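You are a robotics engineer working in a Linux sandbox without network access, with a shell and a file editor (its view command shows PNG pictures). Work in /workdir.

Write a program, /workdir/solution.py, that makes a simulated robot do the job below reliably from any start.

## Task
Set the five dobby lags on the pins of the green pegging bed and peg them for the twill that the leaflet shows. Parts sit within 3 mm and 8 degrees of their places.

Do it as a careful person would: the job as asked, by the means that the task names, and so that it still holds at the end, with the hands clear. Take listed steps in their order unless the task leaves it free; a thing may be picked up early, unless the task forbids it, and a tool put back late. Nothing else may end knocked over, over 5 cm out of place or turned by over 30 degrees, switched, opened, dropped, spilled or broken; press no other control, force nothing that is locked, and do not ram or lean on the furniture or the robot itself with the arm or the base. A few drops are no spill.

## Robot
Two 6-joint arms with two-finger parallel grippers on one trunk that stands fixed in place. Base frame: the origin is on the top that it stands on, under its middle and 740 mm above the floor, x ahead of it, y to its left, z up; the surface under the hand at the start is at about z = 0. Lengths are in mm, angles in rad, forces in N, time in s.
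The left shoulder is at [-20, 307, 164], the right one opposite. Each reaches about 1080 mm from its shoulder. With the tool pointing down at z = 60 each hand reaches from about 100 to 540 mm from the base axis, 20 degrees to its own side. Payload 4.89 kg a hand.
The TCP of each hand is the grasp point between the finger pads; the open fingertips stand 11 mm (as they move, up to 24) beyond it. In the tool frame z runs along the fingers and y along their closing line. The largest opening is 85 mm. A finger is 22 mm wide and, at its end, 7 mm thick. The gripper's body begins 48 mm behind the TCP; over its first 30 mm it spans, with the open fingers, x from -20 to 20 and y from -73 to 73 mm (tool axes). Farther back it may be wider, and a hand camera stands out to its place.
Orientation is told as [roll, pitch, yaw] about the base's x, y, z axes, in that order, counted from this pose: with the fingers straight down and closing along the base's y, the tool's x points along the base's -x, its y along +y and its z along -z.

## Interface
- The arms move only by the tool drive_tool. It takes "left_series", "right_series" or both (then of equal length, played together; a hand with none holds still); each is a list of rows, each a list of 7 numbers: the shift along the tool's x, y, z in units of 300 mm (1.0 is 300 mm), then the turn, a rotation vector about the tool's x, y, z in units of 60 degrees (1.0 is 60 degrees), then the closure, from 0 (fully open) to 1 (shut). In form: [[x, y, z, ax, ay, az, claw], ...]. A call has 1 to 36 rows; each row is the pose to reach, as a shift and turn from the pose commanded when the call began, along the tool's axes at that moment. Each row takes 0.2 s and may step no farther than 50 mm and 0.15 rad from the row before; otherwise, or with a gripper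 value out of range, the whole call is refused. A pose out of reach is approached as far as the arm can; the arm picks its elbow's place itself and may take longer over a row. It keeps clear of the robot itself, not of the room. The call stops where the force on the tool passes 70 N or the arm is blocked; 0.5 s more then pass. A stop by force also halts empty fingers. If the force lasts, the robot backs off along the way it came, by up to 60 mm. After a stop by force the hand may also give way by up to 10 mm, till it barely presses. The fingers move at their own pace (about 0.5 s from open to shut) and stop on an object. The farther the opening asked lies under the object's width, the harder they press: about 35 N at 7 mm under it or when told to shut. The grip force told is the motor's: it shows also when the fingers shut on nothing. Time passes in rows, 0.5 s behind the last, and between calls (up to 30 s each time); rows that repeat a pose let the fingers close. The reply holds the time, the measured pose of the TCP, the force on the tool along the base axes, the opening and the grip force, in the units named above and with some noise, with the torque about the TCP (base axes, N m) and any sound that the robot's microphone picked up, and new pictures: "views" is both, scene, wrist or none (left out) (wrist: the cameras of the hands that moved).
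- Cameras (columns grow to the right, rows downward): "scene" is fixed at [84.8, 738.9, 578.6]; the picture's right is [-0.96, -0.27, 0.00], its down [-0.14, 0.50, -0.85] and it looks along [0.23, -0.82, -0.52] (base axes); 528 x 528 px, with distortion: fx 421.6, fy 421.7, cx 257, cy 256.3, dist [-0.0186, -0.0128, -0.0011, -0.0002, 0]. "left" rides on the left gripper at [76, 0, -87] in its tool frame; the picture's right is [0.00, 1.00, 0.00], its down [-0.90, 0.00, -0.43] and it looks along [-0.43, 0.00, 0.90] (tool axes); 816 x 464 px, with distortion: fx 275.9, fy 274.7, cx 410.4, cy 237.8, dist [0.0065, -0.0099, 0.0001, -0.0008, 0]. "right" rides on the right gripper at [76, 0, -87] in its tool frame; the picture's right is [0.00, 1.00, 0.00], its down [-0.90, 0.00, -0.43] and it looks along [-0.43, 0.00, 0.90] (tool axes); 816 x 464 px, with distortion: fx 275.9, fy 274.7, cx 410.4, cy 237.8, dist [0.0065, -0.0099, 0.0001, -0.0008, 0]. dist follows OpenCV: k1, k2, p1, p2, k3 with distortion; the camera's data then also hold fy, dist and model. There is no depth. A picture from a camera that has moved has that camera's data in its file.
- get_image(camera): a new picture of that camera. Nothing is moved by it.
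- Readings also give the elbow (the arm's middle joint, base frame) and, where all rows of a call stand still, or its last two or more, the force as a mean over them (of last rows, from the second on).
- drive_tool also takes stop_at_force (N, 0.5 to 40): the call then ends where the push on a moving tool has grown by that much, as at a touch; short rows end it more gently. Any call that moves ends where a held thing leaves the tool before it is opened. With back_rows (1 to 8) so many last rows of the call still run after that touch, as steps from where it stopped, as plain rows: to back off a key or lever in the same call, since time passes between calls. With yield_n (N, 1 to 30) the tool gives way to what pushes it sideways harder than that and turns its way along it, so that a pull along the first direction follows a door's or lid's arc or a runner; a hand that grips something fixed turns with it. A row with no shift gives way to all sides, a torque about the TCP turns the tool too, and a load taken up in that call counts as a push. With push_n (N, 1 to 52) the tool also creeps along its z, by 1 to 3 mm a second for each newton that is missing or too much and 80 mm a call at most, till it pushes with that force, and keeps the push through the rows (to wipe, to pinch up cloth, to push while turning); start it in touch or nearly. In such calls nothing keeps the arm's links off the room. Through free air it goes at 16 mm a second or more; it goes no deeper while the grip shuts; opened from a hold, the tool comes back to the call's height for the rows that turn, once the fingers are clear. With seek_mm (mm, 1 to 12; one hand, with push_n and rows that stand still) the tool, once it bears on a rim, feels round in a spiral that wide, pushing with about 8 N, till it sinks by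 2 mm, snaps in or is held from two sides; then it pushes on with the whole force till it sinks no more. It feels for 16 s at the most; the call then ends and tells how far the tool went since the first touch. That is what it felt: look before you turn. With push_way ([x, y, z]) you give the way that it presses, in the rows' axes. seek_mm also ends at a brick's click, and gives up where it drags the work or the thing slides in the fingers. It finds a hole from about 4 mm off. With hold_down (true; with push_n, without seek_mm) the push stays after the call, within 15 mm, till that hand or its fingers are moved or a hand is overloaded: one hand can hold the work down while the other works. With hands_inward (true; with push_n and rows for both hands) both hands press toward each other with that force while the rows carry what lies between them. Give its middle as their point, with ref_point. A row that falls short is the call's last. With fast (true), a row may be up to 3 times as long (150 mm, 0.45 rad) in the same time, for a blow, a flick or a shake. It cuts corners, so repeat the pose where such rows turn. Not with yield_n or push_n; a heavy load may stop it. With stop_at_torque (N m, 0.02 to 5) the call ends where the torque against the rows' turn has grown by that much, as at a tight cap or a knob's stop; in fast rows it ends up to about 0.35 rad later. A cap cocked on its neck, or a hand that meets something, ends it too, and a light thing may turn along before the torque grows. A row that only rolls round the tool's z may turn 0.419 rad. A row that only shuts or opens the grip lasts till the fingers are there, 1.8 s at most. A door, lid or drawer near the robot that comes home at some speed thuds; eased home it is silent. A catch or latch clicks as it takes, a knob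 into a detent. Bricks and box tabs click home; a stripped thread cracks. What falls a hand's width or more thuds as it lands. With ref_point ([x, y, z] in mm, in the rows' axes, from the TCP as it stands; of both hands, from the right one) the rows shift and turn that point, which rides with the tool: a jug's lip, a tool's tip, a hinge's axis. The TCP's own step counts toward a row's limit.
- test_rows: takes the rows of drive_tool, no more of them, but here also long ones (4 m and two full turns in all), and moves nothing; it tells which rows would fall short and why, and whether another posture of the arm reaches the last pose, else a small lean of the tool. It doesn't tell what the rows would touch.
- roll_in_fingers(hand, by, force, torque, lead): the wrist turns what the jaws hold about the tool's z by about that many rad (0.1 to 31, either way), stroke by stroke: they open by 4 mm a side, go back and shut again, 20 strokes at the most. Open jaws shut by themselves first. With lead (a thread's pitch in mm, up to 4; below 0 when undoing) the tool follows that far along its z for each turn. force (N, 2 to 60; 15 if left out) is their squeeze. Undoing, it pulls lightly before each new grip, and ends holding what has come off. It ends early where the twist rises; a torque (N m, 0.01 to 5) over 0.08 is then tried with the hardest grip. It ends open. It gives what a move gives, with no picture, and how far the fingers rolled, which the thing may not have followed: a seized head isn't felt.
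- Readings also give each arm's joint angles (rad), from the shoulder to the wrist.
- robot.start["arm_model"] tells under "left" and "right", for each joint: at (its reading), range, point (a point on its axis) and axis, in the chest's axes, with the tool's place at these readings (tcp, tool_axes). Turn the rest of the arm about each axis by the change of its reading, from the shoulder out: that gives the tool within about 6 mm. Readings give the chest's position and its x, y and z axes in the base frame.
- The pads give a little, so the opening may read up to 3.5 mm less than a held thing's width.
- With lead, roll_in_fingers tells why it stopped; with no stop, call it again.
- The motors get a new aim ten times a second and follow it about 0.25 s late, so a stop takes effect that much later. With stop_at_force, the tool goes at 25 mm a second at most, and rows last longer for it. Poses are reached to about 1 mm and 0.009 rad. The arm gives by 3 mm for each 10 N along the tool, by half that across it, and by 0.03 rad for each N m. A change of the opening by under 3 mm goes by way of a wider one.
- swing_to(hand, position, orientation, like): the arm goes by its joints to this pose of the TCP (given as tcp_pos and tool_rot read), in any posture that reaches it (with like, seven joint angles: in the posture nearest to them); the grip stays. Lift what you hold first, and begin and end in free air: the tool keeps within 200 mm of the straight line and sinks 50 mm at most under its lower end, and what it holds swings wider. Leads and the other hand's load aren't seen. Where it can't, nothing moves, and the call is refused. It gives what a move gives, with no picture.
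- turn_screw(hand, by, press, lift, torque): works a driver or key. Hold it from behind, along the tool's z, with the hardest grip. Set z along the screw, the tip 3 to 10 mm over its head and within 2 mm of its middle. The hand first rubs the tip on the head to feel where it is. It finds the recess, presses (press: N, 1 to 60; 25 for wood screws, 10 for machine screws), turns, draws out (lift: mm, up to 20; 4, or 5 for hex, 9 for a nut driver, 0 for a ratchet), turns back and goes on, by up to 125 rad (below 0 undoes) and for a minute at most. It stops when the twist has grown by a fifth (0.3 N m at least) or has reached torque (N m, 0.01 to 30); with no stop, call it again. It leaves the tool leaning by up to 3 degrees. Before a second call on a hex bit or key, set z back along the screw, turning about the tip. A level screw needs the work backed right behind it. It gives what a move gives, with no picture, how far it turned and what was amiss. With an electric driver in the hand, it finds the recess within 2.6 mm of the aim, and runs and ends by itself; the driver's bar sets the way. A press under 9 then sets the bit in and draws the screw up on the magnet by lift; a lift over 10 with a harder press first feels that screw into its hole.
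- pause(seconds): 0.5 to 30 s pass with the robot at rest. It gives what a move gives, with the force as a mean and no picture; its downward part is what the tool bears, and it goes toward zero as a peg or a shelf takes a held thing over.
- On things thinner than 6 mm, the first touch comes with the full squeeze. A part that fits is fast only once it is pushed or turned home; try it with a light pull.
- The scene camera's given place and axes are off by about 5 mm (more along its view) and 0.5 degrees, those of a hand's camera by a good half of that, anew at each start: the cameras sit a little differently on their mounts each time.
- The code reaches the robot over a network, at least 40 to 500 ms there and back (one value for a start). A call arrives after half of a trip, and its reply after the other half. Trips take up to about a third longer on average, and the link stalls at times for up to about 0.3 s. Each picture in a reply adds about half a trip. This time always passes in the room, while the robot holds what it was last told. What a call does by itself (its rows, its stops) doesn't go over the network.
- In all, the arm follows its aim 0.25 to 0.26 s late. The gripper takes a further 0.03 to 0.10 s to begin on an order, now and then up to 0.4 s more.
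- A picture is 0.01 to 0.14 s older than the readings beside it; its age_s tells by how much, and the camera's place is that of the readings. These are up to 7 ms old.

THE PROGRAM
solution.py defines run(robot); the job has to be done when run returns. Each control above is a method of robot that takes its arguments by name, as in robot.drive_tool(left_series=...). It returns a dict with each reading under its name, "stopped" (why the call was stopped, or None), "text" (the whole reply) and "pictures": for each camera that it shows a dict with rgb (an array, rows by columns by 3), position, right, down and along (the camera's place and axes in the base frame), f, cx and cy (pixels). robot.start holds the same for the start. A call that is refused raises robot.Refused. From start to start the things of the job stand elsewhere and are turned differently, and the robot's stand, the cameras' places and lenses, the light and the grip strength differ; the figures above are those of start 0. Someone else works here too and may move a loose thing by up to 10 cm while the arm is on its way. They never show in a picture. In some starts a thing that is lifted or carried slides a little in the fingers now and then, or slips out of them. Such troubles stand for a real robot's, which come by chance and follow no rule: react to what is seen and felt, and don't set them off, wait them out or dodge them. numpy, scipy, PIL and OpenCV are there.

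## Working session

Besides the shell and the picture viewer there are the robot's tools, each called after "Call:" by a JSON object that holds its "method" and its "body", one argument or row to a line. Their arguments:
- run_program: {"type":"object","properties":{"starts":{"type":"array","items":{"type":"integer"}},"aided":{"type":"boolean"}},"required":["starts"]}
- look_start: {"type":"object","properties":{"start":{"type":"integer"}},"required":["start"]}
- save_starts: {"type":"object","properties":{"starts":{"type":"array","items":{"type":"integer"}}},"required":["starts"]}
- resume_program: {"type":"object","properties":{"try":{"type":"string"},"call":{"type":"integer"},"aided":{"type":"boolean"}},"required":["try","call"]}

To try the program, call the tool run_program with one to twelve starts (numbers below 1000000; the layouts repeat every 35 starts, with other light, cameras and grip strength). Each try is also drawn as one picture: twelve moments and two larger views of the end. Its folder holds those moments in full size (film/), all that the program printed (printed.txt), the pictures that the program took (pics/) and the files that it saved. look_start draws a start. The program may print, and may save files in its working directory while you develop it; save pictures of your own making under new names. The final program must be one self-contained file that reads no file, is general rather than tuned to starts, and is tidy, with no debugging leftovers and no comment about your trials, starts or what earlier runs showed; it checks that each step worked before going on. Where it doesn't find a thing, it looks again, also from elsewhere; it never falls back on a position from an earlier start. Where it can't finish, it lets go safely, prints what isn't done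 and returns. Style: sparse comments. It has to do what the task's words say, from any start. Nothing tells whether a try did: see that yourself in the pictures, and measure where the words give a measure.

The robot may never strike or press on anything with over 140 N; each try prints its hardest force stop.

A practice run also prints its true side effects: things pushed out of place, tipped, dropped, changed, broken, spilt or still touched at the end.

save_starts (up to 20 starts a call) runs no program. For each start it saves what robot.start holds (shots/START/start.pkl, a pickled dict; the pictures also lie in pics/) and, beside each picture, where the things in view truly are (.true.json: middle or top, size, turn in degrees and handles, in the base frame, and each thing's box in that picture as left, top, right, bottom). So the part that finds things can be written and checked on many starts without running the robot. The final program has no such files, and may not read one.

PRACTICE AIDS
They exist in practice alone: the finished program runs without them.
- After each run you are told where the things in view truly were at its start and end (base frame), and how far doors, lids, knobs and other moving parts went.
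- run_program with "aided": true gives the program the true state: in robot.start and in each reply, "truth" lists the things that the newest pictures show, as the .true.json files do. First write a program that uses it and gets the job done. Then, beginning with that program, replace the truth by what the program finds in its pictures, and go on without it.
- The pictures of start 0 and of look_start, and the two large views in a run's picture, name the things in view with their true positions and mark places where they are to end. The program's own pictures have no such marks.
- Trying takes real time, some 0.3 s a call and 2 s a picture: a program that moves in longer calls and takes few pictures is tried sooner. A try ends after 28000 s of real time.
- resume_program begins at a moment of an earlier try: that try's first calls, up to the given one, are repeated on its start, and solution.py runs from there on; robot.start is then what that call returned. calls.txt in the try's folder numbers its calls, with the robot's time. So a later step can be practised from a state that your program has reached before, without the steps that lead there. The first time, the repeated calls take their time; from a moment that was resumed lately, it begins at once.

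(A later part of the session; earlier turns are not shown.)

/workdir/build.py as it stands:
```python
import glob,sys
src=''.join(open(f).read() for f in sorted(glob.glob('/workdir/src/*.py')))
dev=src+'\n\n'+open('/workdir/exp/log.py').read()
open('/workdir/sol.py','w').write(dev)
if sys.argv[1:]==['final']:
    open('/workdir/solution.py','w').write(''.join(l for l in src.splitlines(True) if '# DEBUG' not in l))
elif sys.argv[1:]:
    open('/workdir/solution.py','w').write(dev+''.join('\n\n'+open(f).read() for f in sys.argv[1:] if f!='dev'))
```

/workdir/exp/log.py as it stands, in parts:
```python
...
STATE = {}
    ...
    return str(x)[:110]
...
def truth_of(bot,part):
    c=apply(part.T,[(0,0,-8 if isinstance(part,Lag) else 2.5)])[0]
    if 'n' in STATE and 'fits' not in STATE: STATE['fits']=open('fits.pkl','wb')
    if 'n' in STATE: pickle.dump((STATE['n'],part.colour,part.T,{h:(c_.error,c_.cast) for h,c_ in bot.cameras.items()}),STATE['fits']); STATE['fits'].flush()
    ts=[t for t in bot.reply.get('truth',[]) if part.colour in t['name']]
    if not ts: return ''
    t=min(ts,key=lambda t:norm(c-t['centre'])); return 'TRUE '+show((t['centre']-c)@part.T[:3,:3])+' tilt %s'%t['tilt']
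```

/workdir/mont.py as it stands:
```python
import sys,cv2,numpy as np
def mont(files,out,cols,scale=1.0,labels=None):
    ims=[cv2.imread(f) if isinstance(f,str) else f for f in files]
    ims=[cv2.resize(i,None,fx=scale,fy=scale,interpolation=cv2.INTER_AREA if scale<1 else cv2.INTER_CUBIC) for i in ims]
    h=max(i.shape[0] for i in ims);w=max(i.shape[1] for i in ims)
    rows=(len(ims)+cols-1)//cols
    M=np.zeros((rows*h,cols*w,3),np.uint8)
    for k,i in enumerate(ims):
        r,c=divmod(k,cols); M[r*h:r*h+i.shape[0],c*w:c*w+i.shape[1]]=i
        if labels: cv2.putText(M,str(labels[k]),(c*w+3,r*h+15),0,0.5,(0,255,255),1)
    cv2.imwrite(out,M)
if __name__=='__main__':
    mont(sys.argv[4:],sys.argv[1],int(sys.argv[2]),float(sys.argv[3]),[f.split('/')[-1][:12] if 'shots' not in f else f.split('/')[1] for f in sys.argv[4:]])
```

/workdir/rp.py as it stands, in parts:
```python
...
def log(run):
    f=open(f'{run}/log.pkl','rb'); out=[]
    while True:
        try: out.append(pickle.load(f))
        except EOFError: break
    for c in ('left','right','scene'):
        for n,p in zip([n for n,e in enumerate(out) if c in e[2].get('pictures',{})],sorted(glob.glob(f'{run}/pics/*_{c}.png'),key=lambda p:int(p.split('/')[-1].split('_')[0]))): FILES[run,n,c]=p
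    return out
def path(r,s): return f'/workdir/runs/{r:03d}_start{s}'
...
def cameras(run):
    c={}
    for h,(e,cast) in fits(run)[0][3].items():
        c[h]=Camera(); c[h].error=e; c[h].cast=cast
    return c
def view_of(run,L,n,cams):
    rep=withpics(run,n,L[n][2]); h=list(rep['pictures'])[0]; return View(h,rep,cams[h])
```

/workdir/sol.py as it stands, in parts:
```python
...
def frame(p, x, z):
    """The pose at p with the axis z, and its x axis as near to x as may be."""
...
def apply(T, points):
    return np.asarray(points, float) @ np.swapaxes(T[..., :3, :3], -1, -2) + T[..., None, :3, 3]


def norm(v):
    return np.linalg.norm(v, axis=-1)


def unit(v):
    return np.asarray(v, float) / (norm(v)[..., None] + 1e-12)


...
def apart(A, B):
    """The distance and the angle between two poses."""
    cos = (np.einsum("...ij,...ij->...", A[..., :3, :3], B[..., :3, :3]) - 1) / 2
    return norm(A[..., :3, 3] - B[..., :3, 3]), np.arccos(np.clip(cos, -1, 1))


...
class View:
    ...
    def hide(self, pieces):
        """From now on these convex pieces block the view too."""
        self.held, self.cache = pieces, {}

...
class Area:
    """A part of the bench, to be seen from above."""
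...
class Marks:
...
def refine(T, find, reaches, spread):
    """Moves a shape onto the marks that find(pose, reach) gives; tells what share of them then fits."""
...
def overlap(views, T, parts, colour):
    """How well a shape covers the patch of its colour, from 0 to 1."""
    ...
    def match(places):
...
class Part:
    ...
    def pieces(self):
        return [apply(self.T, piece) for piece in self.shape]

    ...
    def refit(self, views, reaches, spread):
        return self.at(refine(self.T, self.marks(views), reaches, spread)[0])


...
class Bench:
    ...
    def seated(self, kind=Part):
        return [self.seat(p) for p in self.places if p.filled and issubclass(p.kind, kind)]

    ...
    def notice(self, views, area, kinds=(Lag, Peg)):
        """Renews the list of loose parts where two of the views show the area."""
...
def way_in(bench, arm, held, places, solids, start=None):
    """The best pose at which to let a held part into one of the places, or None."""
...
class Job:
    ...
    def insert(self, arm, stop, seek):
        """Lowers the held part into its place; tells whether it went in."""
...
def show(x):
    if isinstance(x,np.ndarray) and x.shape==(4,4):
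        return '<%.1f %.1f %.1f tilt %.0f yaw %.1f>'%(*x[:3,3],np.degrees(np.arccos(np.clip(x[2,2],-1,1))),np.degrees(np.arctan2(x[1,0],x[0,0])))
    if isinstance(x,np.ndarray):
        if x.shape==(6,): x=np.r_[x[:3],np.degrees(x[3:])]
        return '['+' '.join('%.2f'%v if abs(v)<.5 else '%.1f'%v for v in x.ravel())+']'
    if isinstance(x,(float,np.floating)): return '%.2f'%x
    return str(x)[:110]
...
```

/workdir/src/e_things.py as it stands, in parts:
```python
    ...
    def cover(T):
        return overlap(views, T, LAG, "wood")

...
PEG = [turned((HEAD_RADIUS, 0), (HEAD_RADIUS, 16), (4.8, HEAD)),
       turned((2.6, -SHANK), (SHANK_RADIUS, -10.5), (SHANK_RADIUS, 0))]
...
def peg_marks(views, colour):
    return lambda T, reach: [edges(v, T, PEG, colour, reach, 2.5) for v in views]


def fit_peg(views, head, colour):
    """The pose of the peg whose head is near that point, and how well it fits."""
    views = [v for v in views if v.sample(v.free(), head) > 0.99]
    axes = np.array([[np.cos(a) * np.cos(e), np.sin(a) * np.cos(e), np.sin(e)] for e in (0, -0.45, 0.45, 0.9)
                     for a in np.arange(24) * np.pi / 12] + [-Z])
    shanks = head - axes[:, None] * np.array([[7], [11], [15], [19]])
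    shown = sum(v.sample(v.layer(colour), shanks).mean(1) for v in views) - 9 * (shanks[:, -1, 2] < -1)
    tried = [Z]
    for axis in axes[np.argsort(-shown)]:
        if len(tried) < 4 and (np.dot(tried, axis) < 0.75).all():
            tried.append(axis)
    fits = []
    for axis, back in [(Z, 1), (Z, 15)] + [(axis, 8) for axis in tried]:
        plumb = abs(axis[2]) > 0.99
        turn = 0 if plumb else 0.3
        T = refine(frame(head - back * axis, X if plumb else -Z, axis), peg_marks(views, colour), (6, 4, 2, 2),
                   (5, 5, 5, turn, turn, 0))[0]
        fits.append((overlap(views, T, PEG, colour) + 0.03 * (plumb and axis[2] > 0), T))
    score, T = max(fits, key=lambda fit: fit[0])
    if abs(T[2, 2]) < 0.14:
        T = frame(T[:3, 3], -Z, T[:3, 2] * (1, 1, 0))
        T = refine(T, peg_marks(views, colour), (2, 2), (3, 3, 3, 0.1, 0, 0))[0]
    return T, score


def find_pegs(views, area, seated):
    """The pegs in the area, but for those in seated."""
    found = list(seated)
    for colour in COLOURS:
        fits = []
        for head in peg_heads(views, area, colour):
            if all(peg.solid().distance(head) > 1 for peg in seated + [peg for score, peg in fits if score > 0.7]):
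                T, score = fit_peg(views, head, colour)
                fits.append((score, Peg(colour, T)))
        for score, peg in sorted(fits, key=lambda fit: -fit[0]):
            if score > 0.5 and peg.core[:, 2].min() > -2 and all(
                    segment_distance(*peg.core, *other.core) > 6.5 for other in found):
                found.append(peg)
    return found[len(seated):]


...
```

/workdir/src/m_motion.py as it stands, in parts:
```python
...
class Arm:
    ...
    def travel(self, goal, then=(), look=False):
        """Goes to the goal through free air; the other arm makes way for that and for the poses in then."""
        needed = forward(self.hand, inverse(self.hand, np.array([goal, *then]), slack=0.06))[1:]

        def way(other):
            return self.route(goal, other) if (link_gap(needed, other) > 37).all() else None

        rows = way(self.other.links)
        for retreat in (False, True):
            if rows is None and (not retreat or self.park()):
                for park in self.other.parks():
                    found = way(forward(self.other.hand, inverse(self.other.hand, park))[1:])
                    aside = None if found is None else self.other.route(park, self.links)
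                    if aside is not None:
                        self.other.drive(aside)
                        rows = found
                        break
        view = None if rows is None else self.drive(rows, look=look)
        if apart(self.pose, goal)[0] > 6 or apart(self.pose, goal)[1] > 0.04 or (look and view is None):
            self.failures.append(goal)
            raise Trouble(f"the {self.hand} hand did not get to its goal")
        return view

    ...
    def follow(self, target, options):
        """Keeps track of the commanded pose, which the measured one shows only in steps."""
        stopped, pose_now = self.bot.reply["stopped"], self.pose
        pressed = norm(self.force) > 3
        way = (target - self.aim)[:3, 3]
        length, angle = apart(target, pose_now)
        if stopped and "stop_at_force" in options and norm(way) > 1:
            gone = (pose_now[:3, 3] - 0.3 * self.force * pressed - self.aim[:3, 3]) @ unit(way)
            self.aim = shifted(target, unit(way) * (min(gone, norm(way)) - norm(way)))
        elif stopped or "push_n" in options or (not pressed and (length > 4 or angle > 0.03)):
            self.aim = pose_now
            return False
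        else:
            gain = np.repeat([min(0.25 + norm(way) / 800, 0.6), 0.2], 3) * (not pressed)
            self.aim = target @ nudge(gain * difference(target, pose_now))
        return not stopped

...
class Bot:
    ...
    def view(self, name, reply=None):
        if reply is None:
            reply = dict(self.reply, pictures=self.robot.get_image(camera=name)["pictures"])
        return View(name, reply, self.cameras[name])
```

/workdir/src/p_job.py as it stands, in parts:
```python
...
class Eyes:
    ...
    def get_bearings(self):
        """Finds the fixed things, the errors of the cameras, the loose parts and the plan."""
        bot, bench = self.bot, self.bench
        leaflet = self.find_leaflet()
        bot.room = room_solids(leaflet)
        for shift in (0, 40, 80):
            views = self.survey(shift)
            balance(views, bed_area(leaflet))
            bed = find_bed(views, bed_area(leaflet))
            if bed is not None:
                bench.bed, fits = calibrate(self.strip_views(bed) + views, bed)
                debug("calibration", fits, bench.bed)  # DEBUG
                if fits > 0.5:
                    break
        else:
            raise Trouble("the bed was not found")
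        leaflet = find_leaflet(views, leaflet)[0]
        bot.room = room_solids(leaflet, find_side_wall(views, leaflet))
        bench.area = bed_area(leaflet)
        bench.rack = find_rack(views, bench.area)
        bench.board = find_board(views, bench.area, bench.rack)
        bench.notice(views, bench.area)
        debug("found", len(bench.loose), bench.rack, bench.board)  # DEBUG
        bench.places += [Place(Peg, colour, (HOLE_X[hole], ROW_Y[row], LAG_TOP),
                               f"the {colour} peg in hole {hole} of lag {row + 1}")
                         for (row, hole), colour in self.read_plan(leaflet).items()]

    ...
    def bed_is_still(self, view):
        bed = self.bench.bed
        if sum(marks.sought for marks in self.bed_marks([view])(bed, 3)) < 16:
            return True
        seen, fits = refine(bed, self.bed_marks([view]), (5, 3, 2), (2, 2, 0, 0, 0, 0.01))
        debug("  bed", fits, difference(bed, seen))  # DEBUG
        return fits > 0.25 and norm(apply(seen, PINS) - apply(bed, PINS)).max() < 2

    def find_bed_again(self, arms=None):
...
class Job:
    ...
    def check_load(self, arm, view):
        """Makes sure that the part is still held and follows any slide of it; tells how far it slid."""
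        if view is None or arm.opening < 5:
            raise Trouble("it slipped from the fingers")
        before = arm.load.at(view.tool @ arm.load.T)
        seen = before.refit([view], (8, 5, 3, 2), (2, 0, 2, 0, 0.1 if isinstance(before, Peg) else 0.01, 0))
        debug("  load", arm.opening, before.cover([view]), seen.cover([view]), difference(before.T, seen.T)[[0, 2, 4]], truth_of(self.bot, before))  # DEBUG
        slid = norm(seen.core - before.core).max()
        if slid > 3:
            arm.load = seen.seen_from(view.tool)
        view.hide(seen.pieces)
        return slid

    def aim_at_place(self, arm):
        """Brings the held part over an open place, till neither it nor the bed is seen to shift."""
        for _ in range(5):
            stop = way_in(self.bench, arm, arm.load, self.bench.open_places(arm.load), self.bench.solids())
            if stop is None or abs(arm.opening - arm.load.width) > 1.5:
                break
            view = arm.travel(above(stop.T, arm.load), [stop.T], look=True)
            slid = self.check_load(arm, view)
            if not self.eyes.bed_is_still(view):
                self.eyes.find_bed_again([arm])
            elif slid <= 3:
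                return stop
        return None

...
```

```bash
cd /workdir && python3 - <<'EOF'
s=open('src/e_things.py').read()
old=s[s.index("    fits = []\n    for axis, back in [(Z, 1)"):s.index("def find_pegs")]
new='''
    def fitted(point, axis, turns, bonus=0.0):
        T = frame(point, X if abs(axis[2]) > 0.99 else -Z, axis)
        T = refine(T, peg_marks(views, colour), (6, 4, 2, 2), (5, 5, 5, *turns, 0))[0]
        return overlap(views, T, PEG, colour) + bonus, T

    fits = [fitted(head - back * Z, Z, (0, 0), 0.03) for back in (1, 15)]
    fits += [fitted(head - 8 * axis, axis, (0, 0) if abs(axis[2]) > 0.99 else (0.3, 0.3)) for axis in tried]
    T = max(fits, key=lambda fit: fit[0])[1]
    if abs(T[2, 2]) < 0.99:
        fits.append(fitted(T[:3, 3], unit(T[:3, 2] * (1, 1, 0)), (0.3, 0), 0.03))
    return max(fits, key=lambda fit: fit[0])


'''
s=s.replace(old,new)
s=s.replace('''if score > 0.7]):
                T, score = fit_peg(views, head, colour)''','''if score > 0.85]):
                score, T = fit_peg(views, head, colour)''')
s=s.replace('"""The pose of the peg whose head is near that point, and how well it fits."""','"""How well a peg with its head near that point fits, and its pose; upright and level are the likeliest."""')
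open('src/e_things.py','w').write(s)
EOF
python3 build.py; cat > tmp/r5.py <<'EOF'
import sys,re,time; sys.path.insert(0,'/workdir')
from rp import *
np.set_printoptions(suppress=True,linewidth=200,precision=1)
def lines(run):
    import os
    return open(run+('/debug.txt' if os.path.exists(run+'/debug.txt') else '/printed.txt')).read().split('\n')
def pegerr(T,t):
    c=apply(T,[(0,0,2.5)])[0]; return np.r_[c-t['centre'],np.degrees(np.arccos(np.clip(T[2,2],-1,1)))-t['tilt']].round(1)
if __name__=='__main__':
  E=[];t0=time.time()
  for run in sys.argv[1:]:
    L=log(run); cams=cameras(run); pics=[n for n,e in enumerate(L) if e[2].get('pictures')]
    for l in lines(run):
        m=re.match(r'(\d+) inspect (blue|red) <(\S+) (\S+) (\S+) tilt (\S+)',l)
        if not m: continue
        n=int(m[1]); ns=[k for k in pics if k<=n][-2:]; V=[view_of(run,L,k,cams) for k in ns]; p=np.array([m[3],m[4],m[5]],float)
        tr={(t['name'],tuple(t['centre'])):t for k in ns for t in L[k][2].get('truth',[]) if 'dobby peg' in t['name']}.values()
        P=find_pegs(V,Area(None,p[:2]-75,p[:2]+75),[])
        for q in P:
            c=[t for t in tr if q.colour in t['name']]
            e=min((pegerr(q.T,t) for t in c),key=lambda e:norm(e[:3])) if c else np.full(4,99)
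            tgt=norm(q.T[:2,3]-p[:2])<8
            if tgt and norm(e[:3])<15: E.append(e)
            if norm(e[:3])>1.8 or abs(e[3])>6: print(run[-10:],n,'target' if tgt else '',q.colour,show(q.T),e,'%.2f'%q.cover(V))
        if not any(norm(q.T[:2,3]-p[:2])<8 for q in P): print('MISSED',run,n)
  E=np.array(E); print(len(E),E.mean(0),E.std(0),np.abs(E).max(0),time.time()-t0)
EOF
python3 tmp/r5.py runs/012_start*
```

```text
012_start1 258  blue <309.1 -221.2 31.5 tilt 11 yaw -104.7> [ 1.   3.3 -1.  11. ] 0.83
12_start11 118  blue <229.4 -414.0 13.2 tilt 0 yaw 0.0> [ -0.6 -45.   -0.3   0. ] 0.84
12_start11 138  blue <229.3 -414.5 13.4 tilt 0 yaw 0.0> [ -0.7 -45.5  -0.1   0. ] 0.87
12_start11 155 target blue <229.1 -414.6 13.5 tilt 0 yaw 0.0> [  62.1 -234.6   -0.     0. ] 0.86
12_start11 169  blue <168.3 -136.8 11.7 tilt 0 yaw 0.0> [-0.7  0.2 -1.8  0. ] 0.75
12_start11 233 target blue <497.8 -115.7 13.4 tilt 0 yaw 0.0> [-12.2 -30.7  -0.1   0. ] 0.87
012_start2 198  blue <169.1 -275.1 12.8 tilt 0 yaw 0.0> [ 9.1 53.9 -0.7  0. ] 0.85
012_start2 214  blue <243.2 -307.1 13.8 tilt 0 yaw 0.0> [ 50.2 115.9  10.3 -90. ] 0.89
012_start2 214  blue <169.0 -274.9 12.7 tilt 0 yaw 0.0> [-24.  148.1   9.2 -90. ] 0.85
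012_start2 224  blue <243.1 -307.2 13.1 tilt 0 yaw 0.0> [ 74.1 -32.2  -0.4   0. ] 0.88
012_start2 244 target blue <243.2 -307.1 13.0 tilt 0 yaw 0.0> [ 74.2 -32.1  -0.5   0. ] 0.87
012_start3 184 target blue <410.0 -226.0 13.0 tilt 0 yaw 0.0> [23.  42.  -0.5  0. ] 0.88
012_start3 284 target blue <339.1 -540.7 12.8 tilt 0 yaw 0.0> [ -98.9 -163.7    0.3  -90. ] 0.86
012_start8 136 target blue <385.6 -148.3 22.0 tilt 0 yaw 0.0> [ 5.6 94.7 -0.5  0. ] 0.90
012_start8 267 target blue <205.7 -192.1 12.8 tilt 0 yaw 0.0> [-327.3  -30.1    9.3  -90. ] 0.90
74 [-0.1  0.1 -0.5  0. ] [0.4 0.3 0.5 0. ] [1.1 0.9 1.4 0. ] 60.48917508125305
```

```bash
cd /workdir && python3 - <<'EOF'
s=open('src/m_motion.py').read()
s=s.replace("if apart(self.pose, goal)[0] > 6 or apart(self.pose, goal)[1] > 0.04 or (look and view is None):","if apart(self.pose, goal)[0] > 10 or apart(self.pose, goal)[1] > 0.05 or (look and view is None):")
s=s.replace("(not pressed and (length > 4 or angle > 0.03))","(not pressed and (length > 9 or angle > 0.045))")
open('src/m_motion.py','w').write(s)
s=open('src/p_job.py').read()
s=s.replace('''        for _ in range(5):
            stop = way_in(''','''        bed_found = False
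        for _ in range(5):
            stop = way_in(''')
s=s.replace('''            if not self.eyes.bed_is_still(view):
                self.eyes.find_bed_again([arm])
''','''            if not bed_found and not self.eyes.bed_is_still(view):
                bed_found = self.eyes.find_bed_again([arm])
''')
s=s.replace('''        seen = before.refit([view], (8, 5, 3, 2), (2, 0, 2, 0, 0.1''','''        if isinstance(before, Peg):
            view.hide([p.pieces[0] for p in self.bench.seated() + self.bench.loose if p.colour == before.colour])
        seen = before.refit([view], (8, 5, 3, 2), (2, 0, 2, 0, 0.1''')
s=s.replace('''        bench.notice(views, bench.area)
        debug("found"''','''        bench.notice(views, bench.area)
        remember(leaflet, bot.room, bench)  # DEBUG
        debug("found"''')
open('src/p_job.py','w').write(s)
s=open('exp/log.py').read()
s=s.replace("def debug(*a): print(STATE.get('n',STATE.get('m',0)),*map(show,a),flush=True)","""def debug(*a):
    line=' '.join([str(STATE.get('n',STATE.get('m',0))),*map(show,a)])
    if 'n' not in STATE or a[0][:3].isupper(): print(line[:100] if 'n' in STATE else line,flush=True)
    if 'n' in STATE:
        with open('debug.txt','a') as f: f.write(line+'\\n')
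def remember(leaflet,room,bench):
    if 'n' in STATE: pickle.dump(dict(leaflet=leaflet,bed=bench.bed,rack=bench.rack,board=bench.board,room=[(s.T,s.half) for s in room],loose=[(p.colour,p.T) for p in bench.loose]),open('world.pkl','wb'))""")
s=s.replace("    ts=[t for t in bot.reply","    if norm(c)==0: return ''\n    ts=[t for t in bot.reply")
s=s.replace("return 'TRUE '+show(","return '' if norm(c-t['centre'])>(60 if isinstance(part,Lag) else 24) else 'TRUE '+show(")
open('exp/log.py','w').write(s)
EOF
python3 build.py dev
```

```text
(no output)
```

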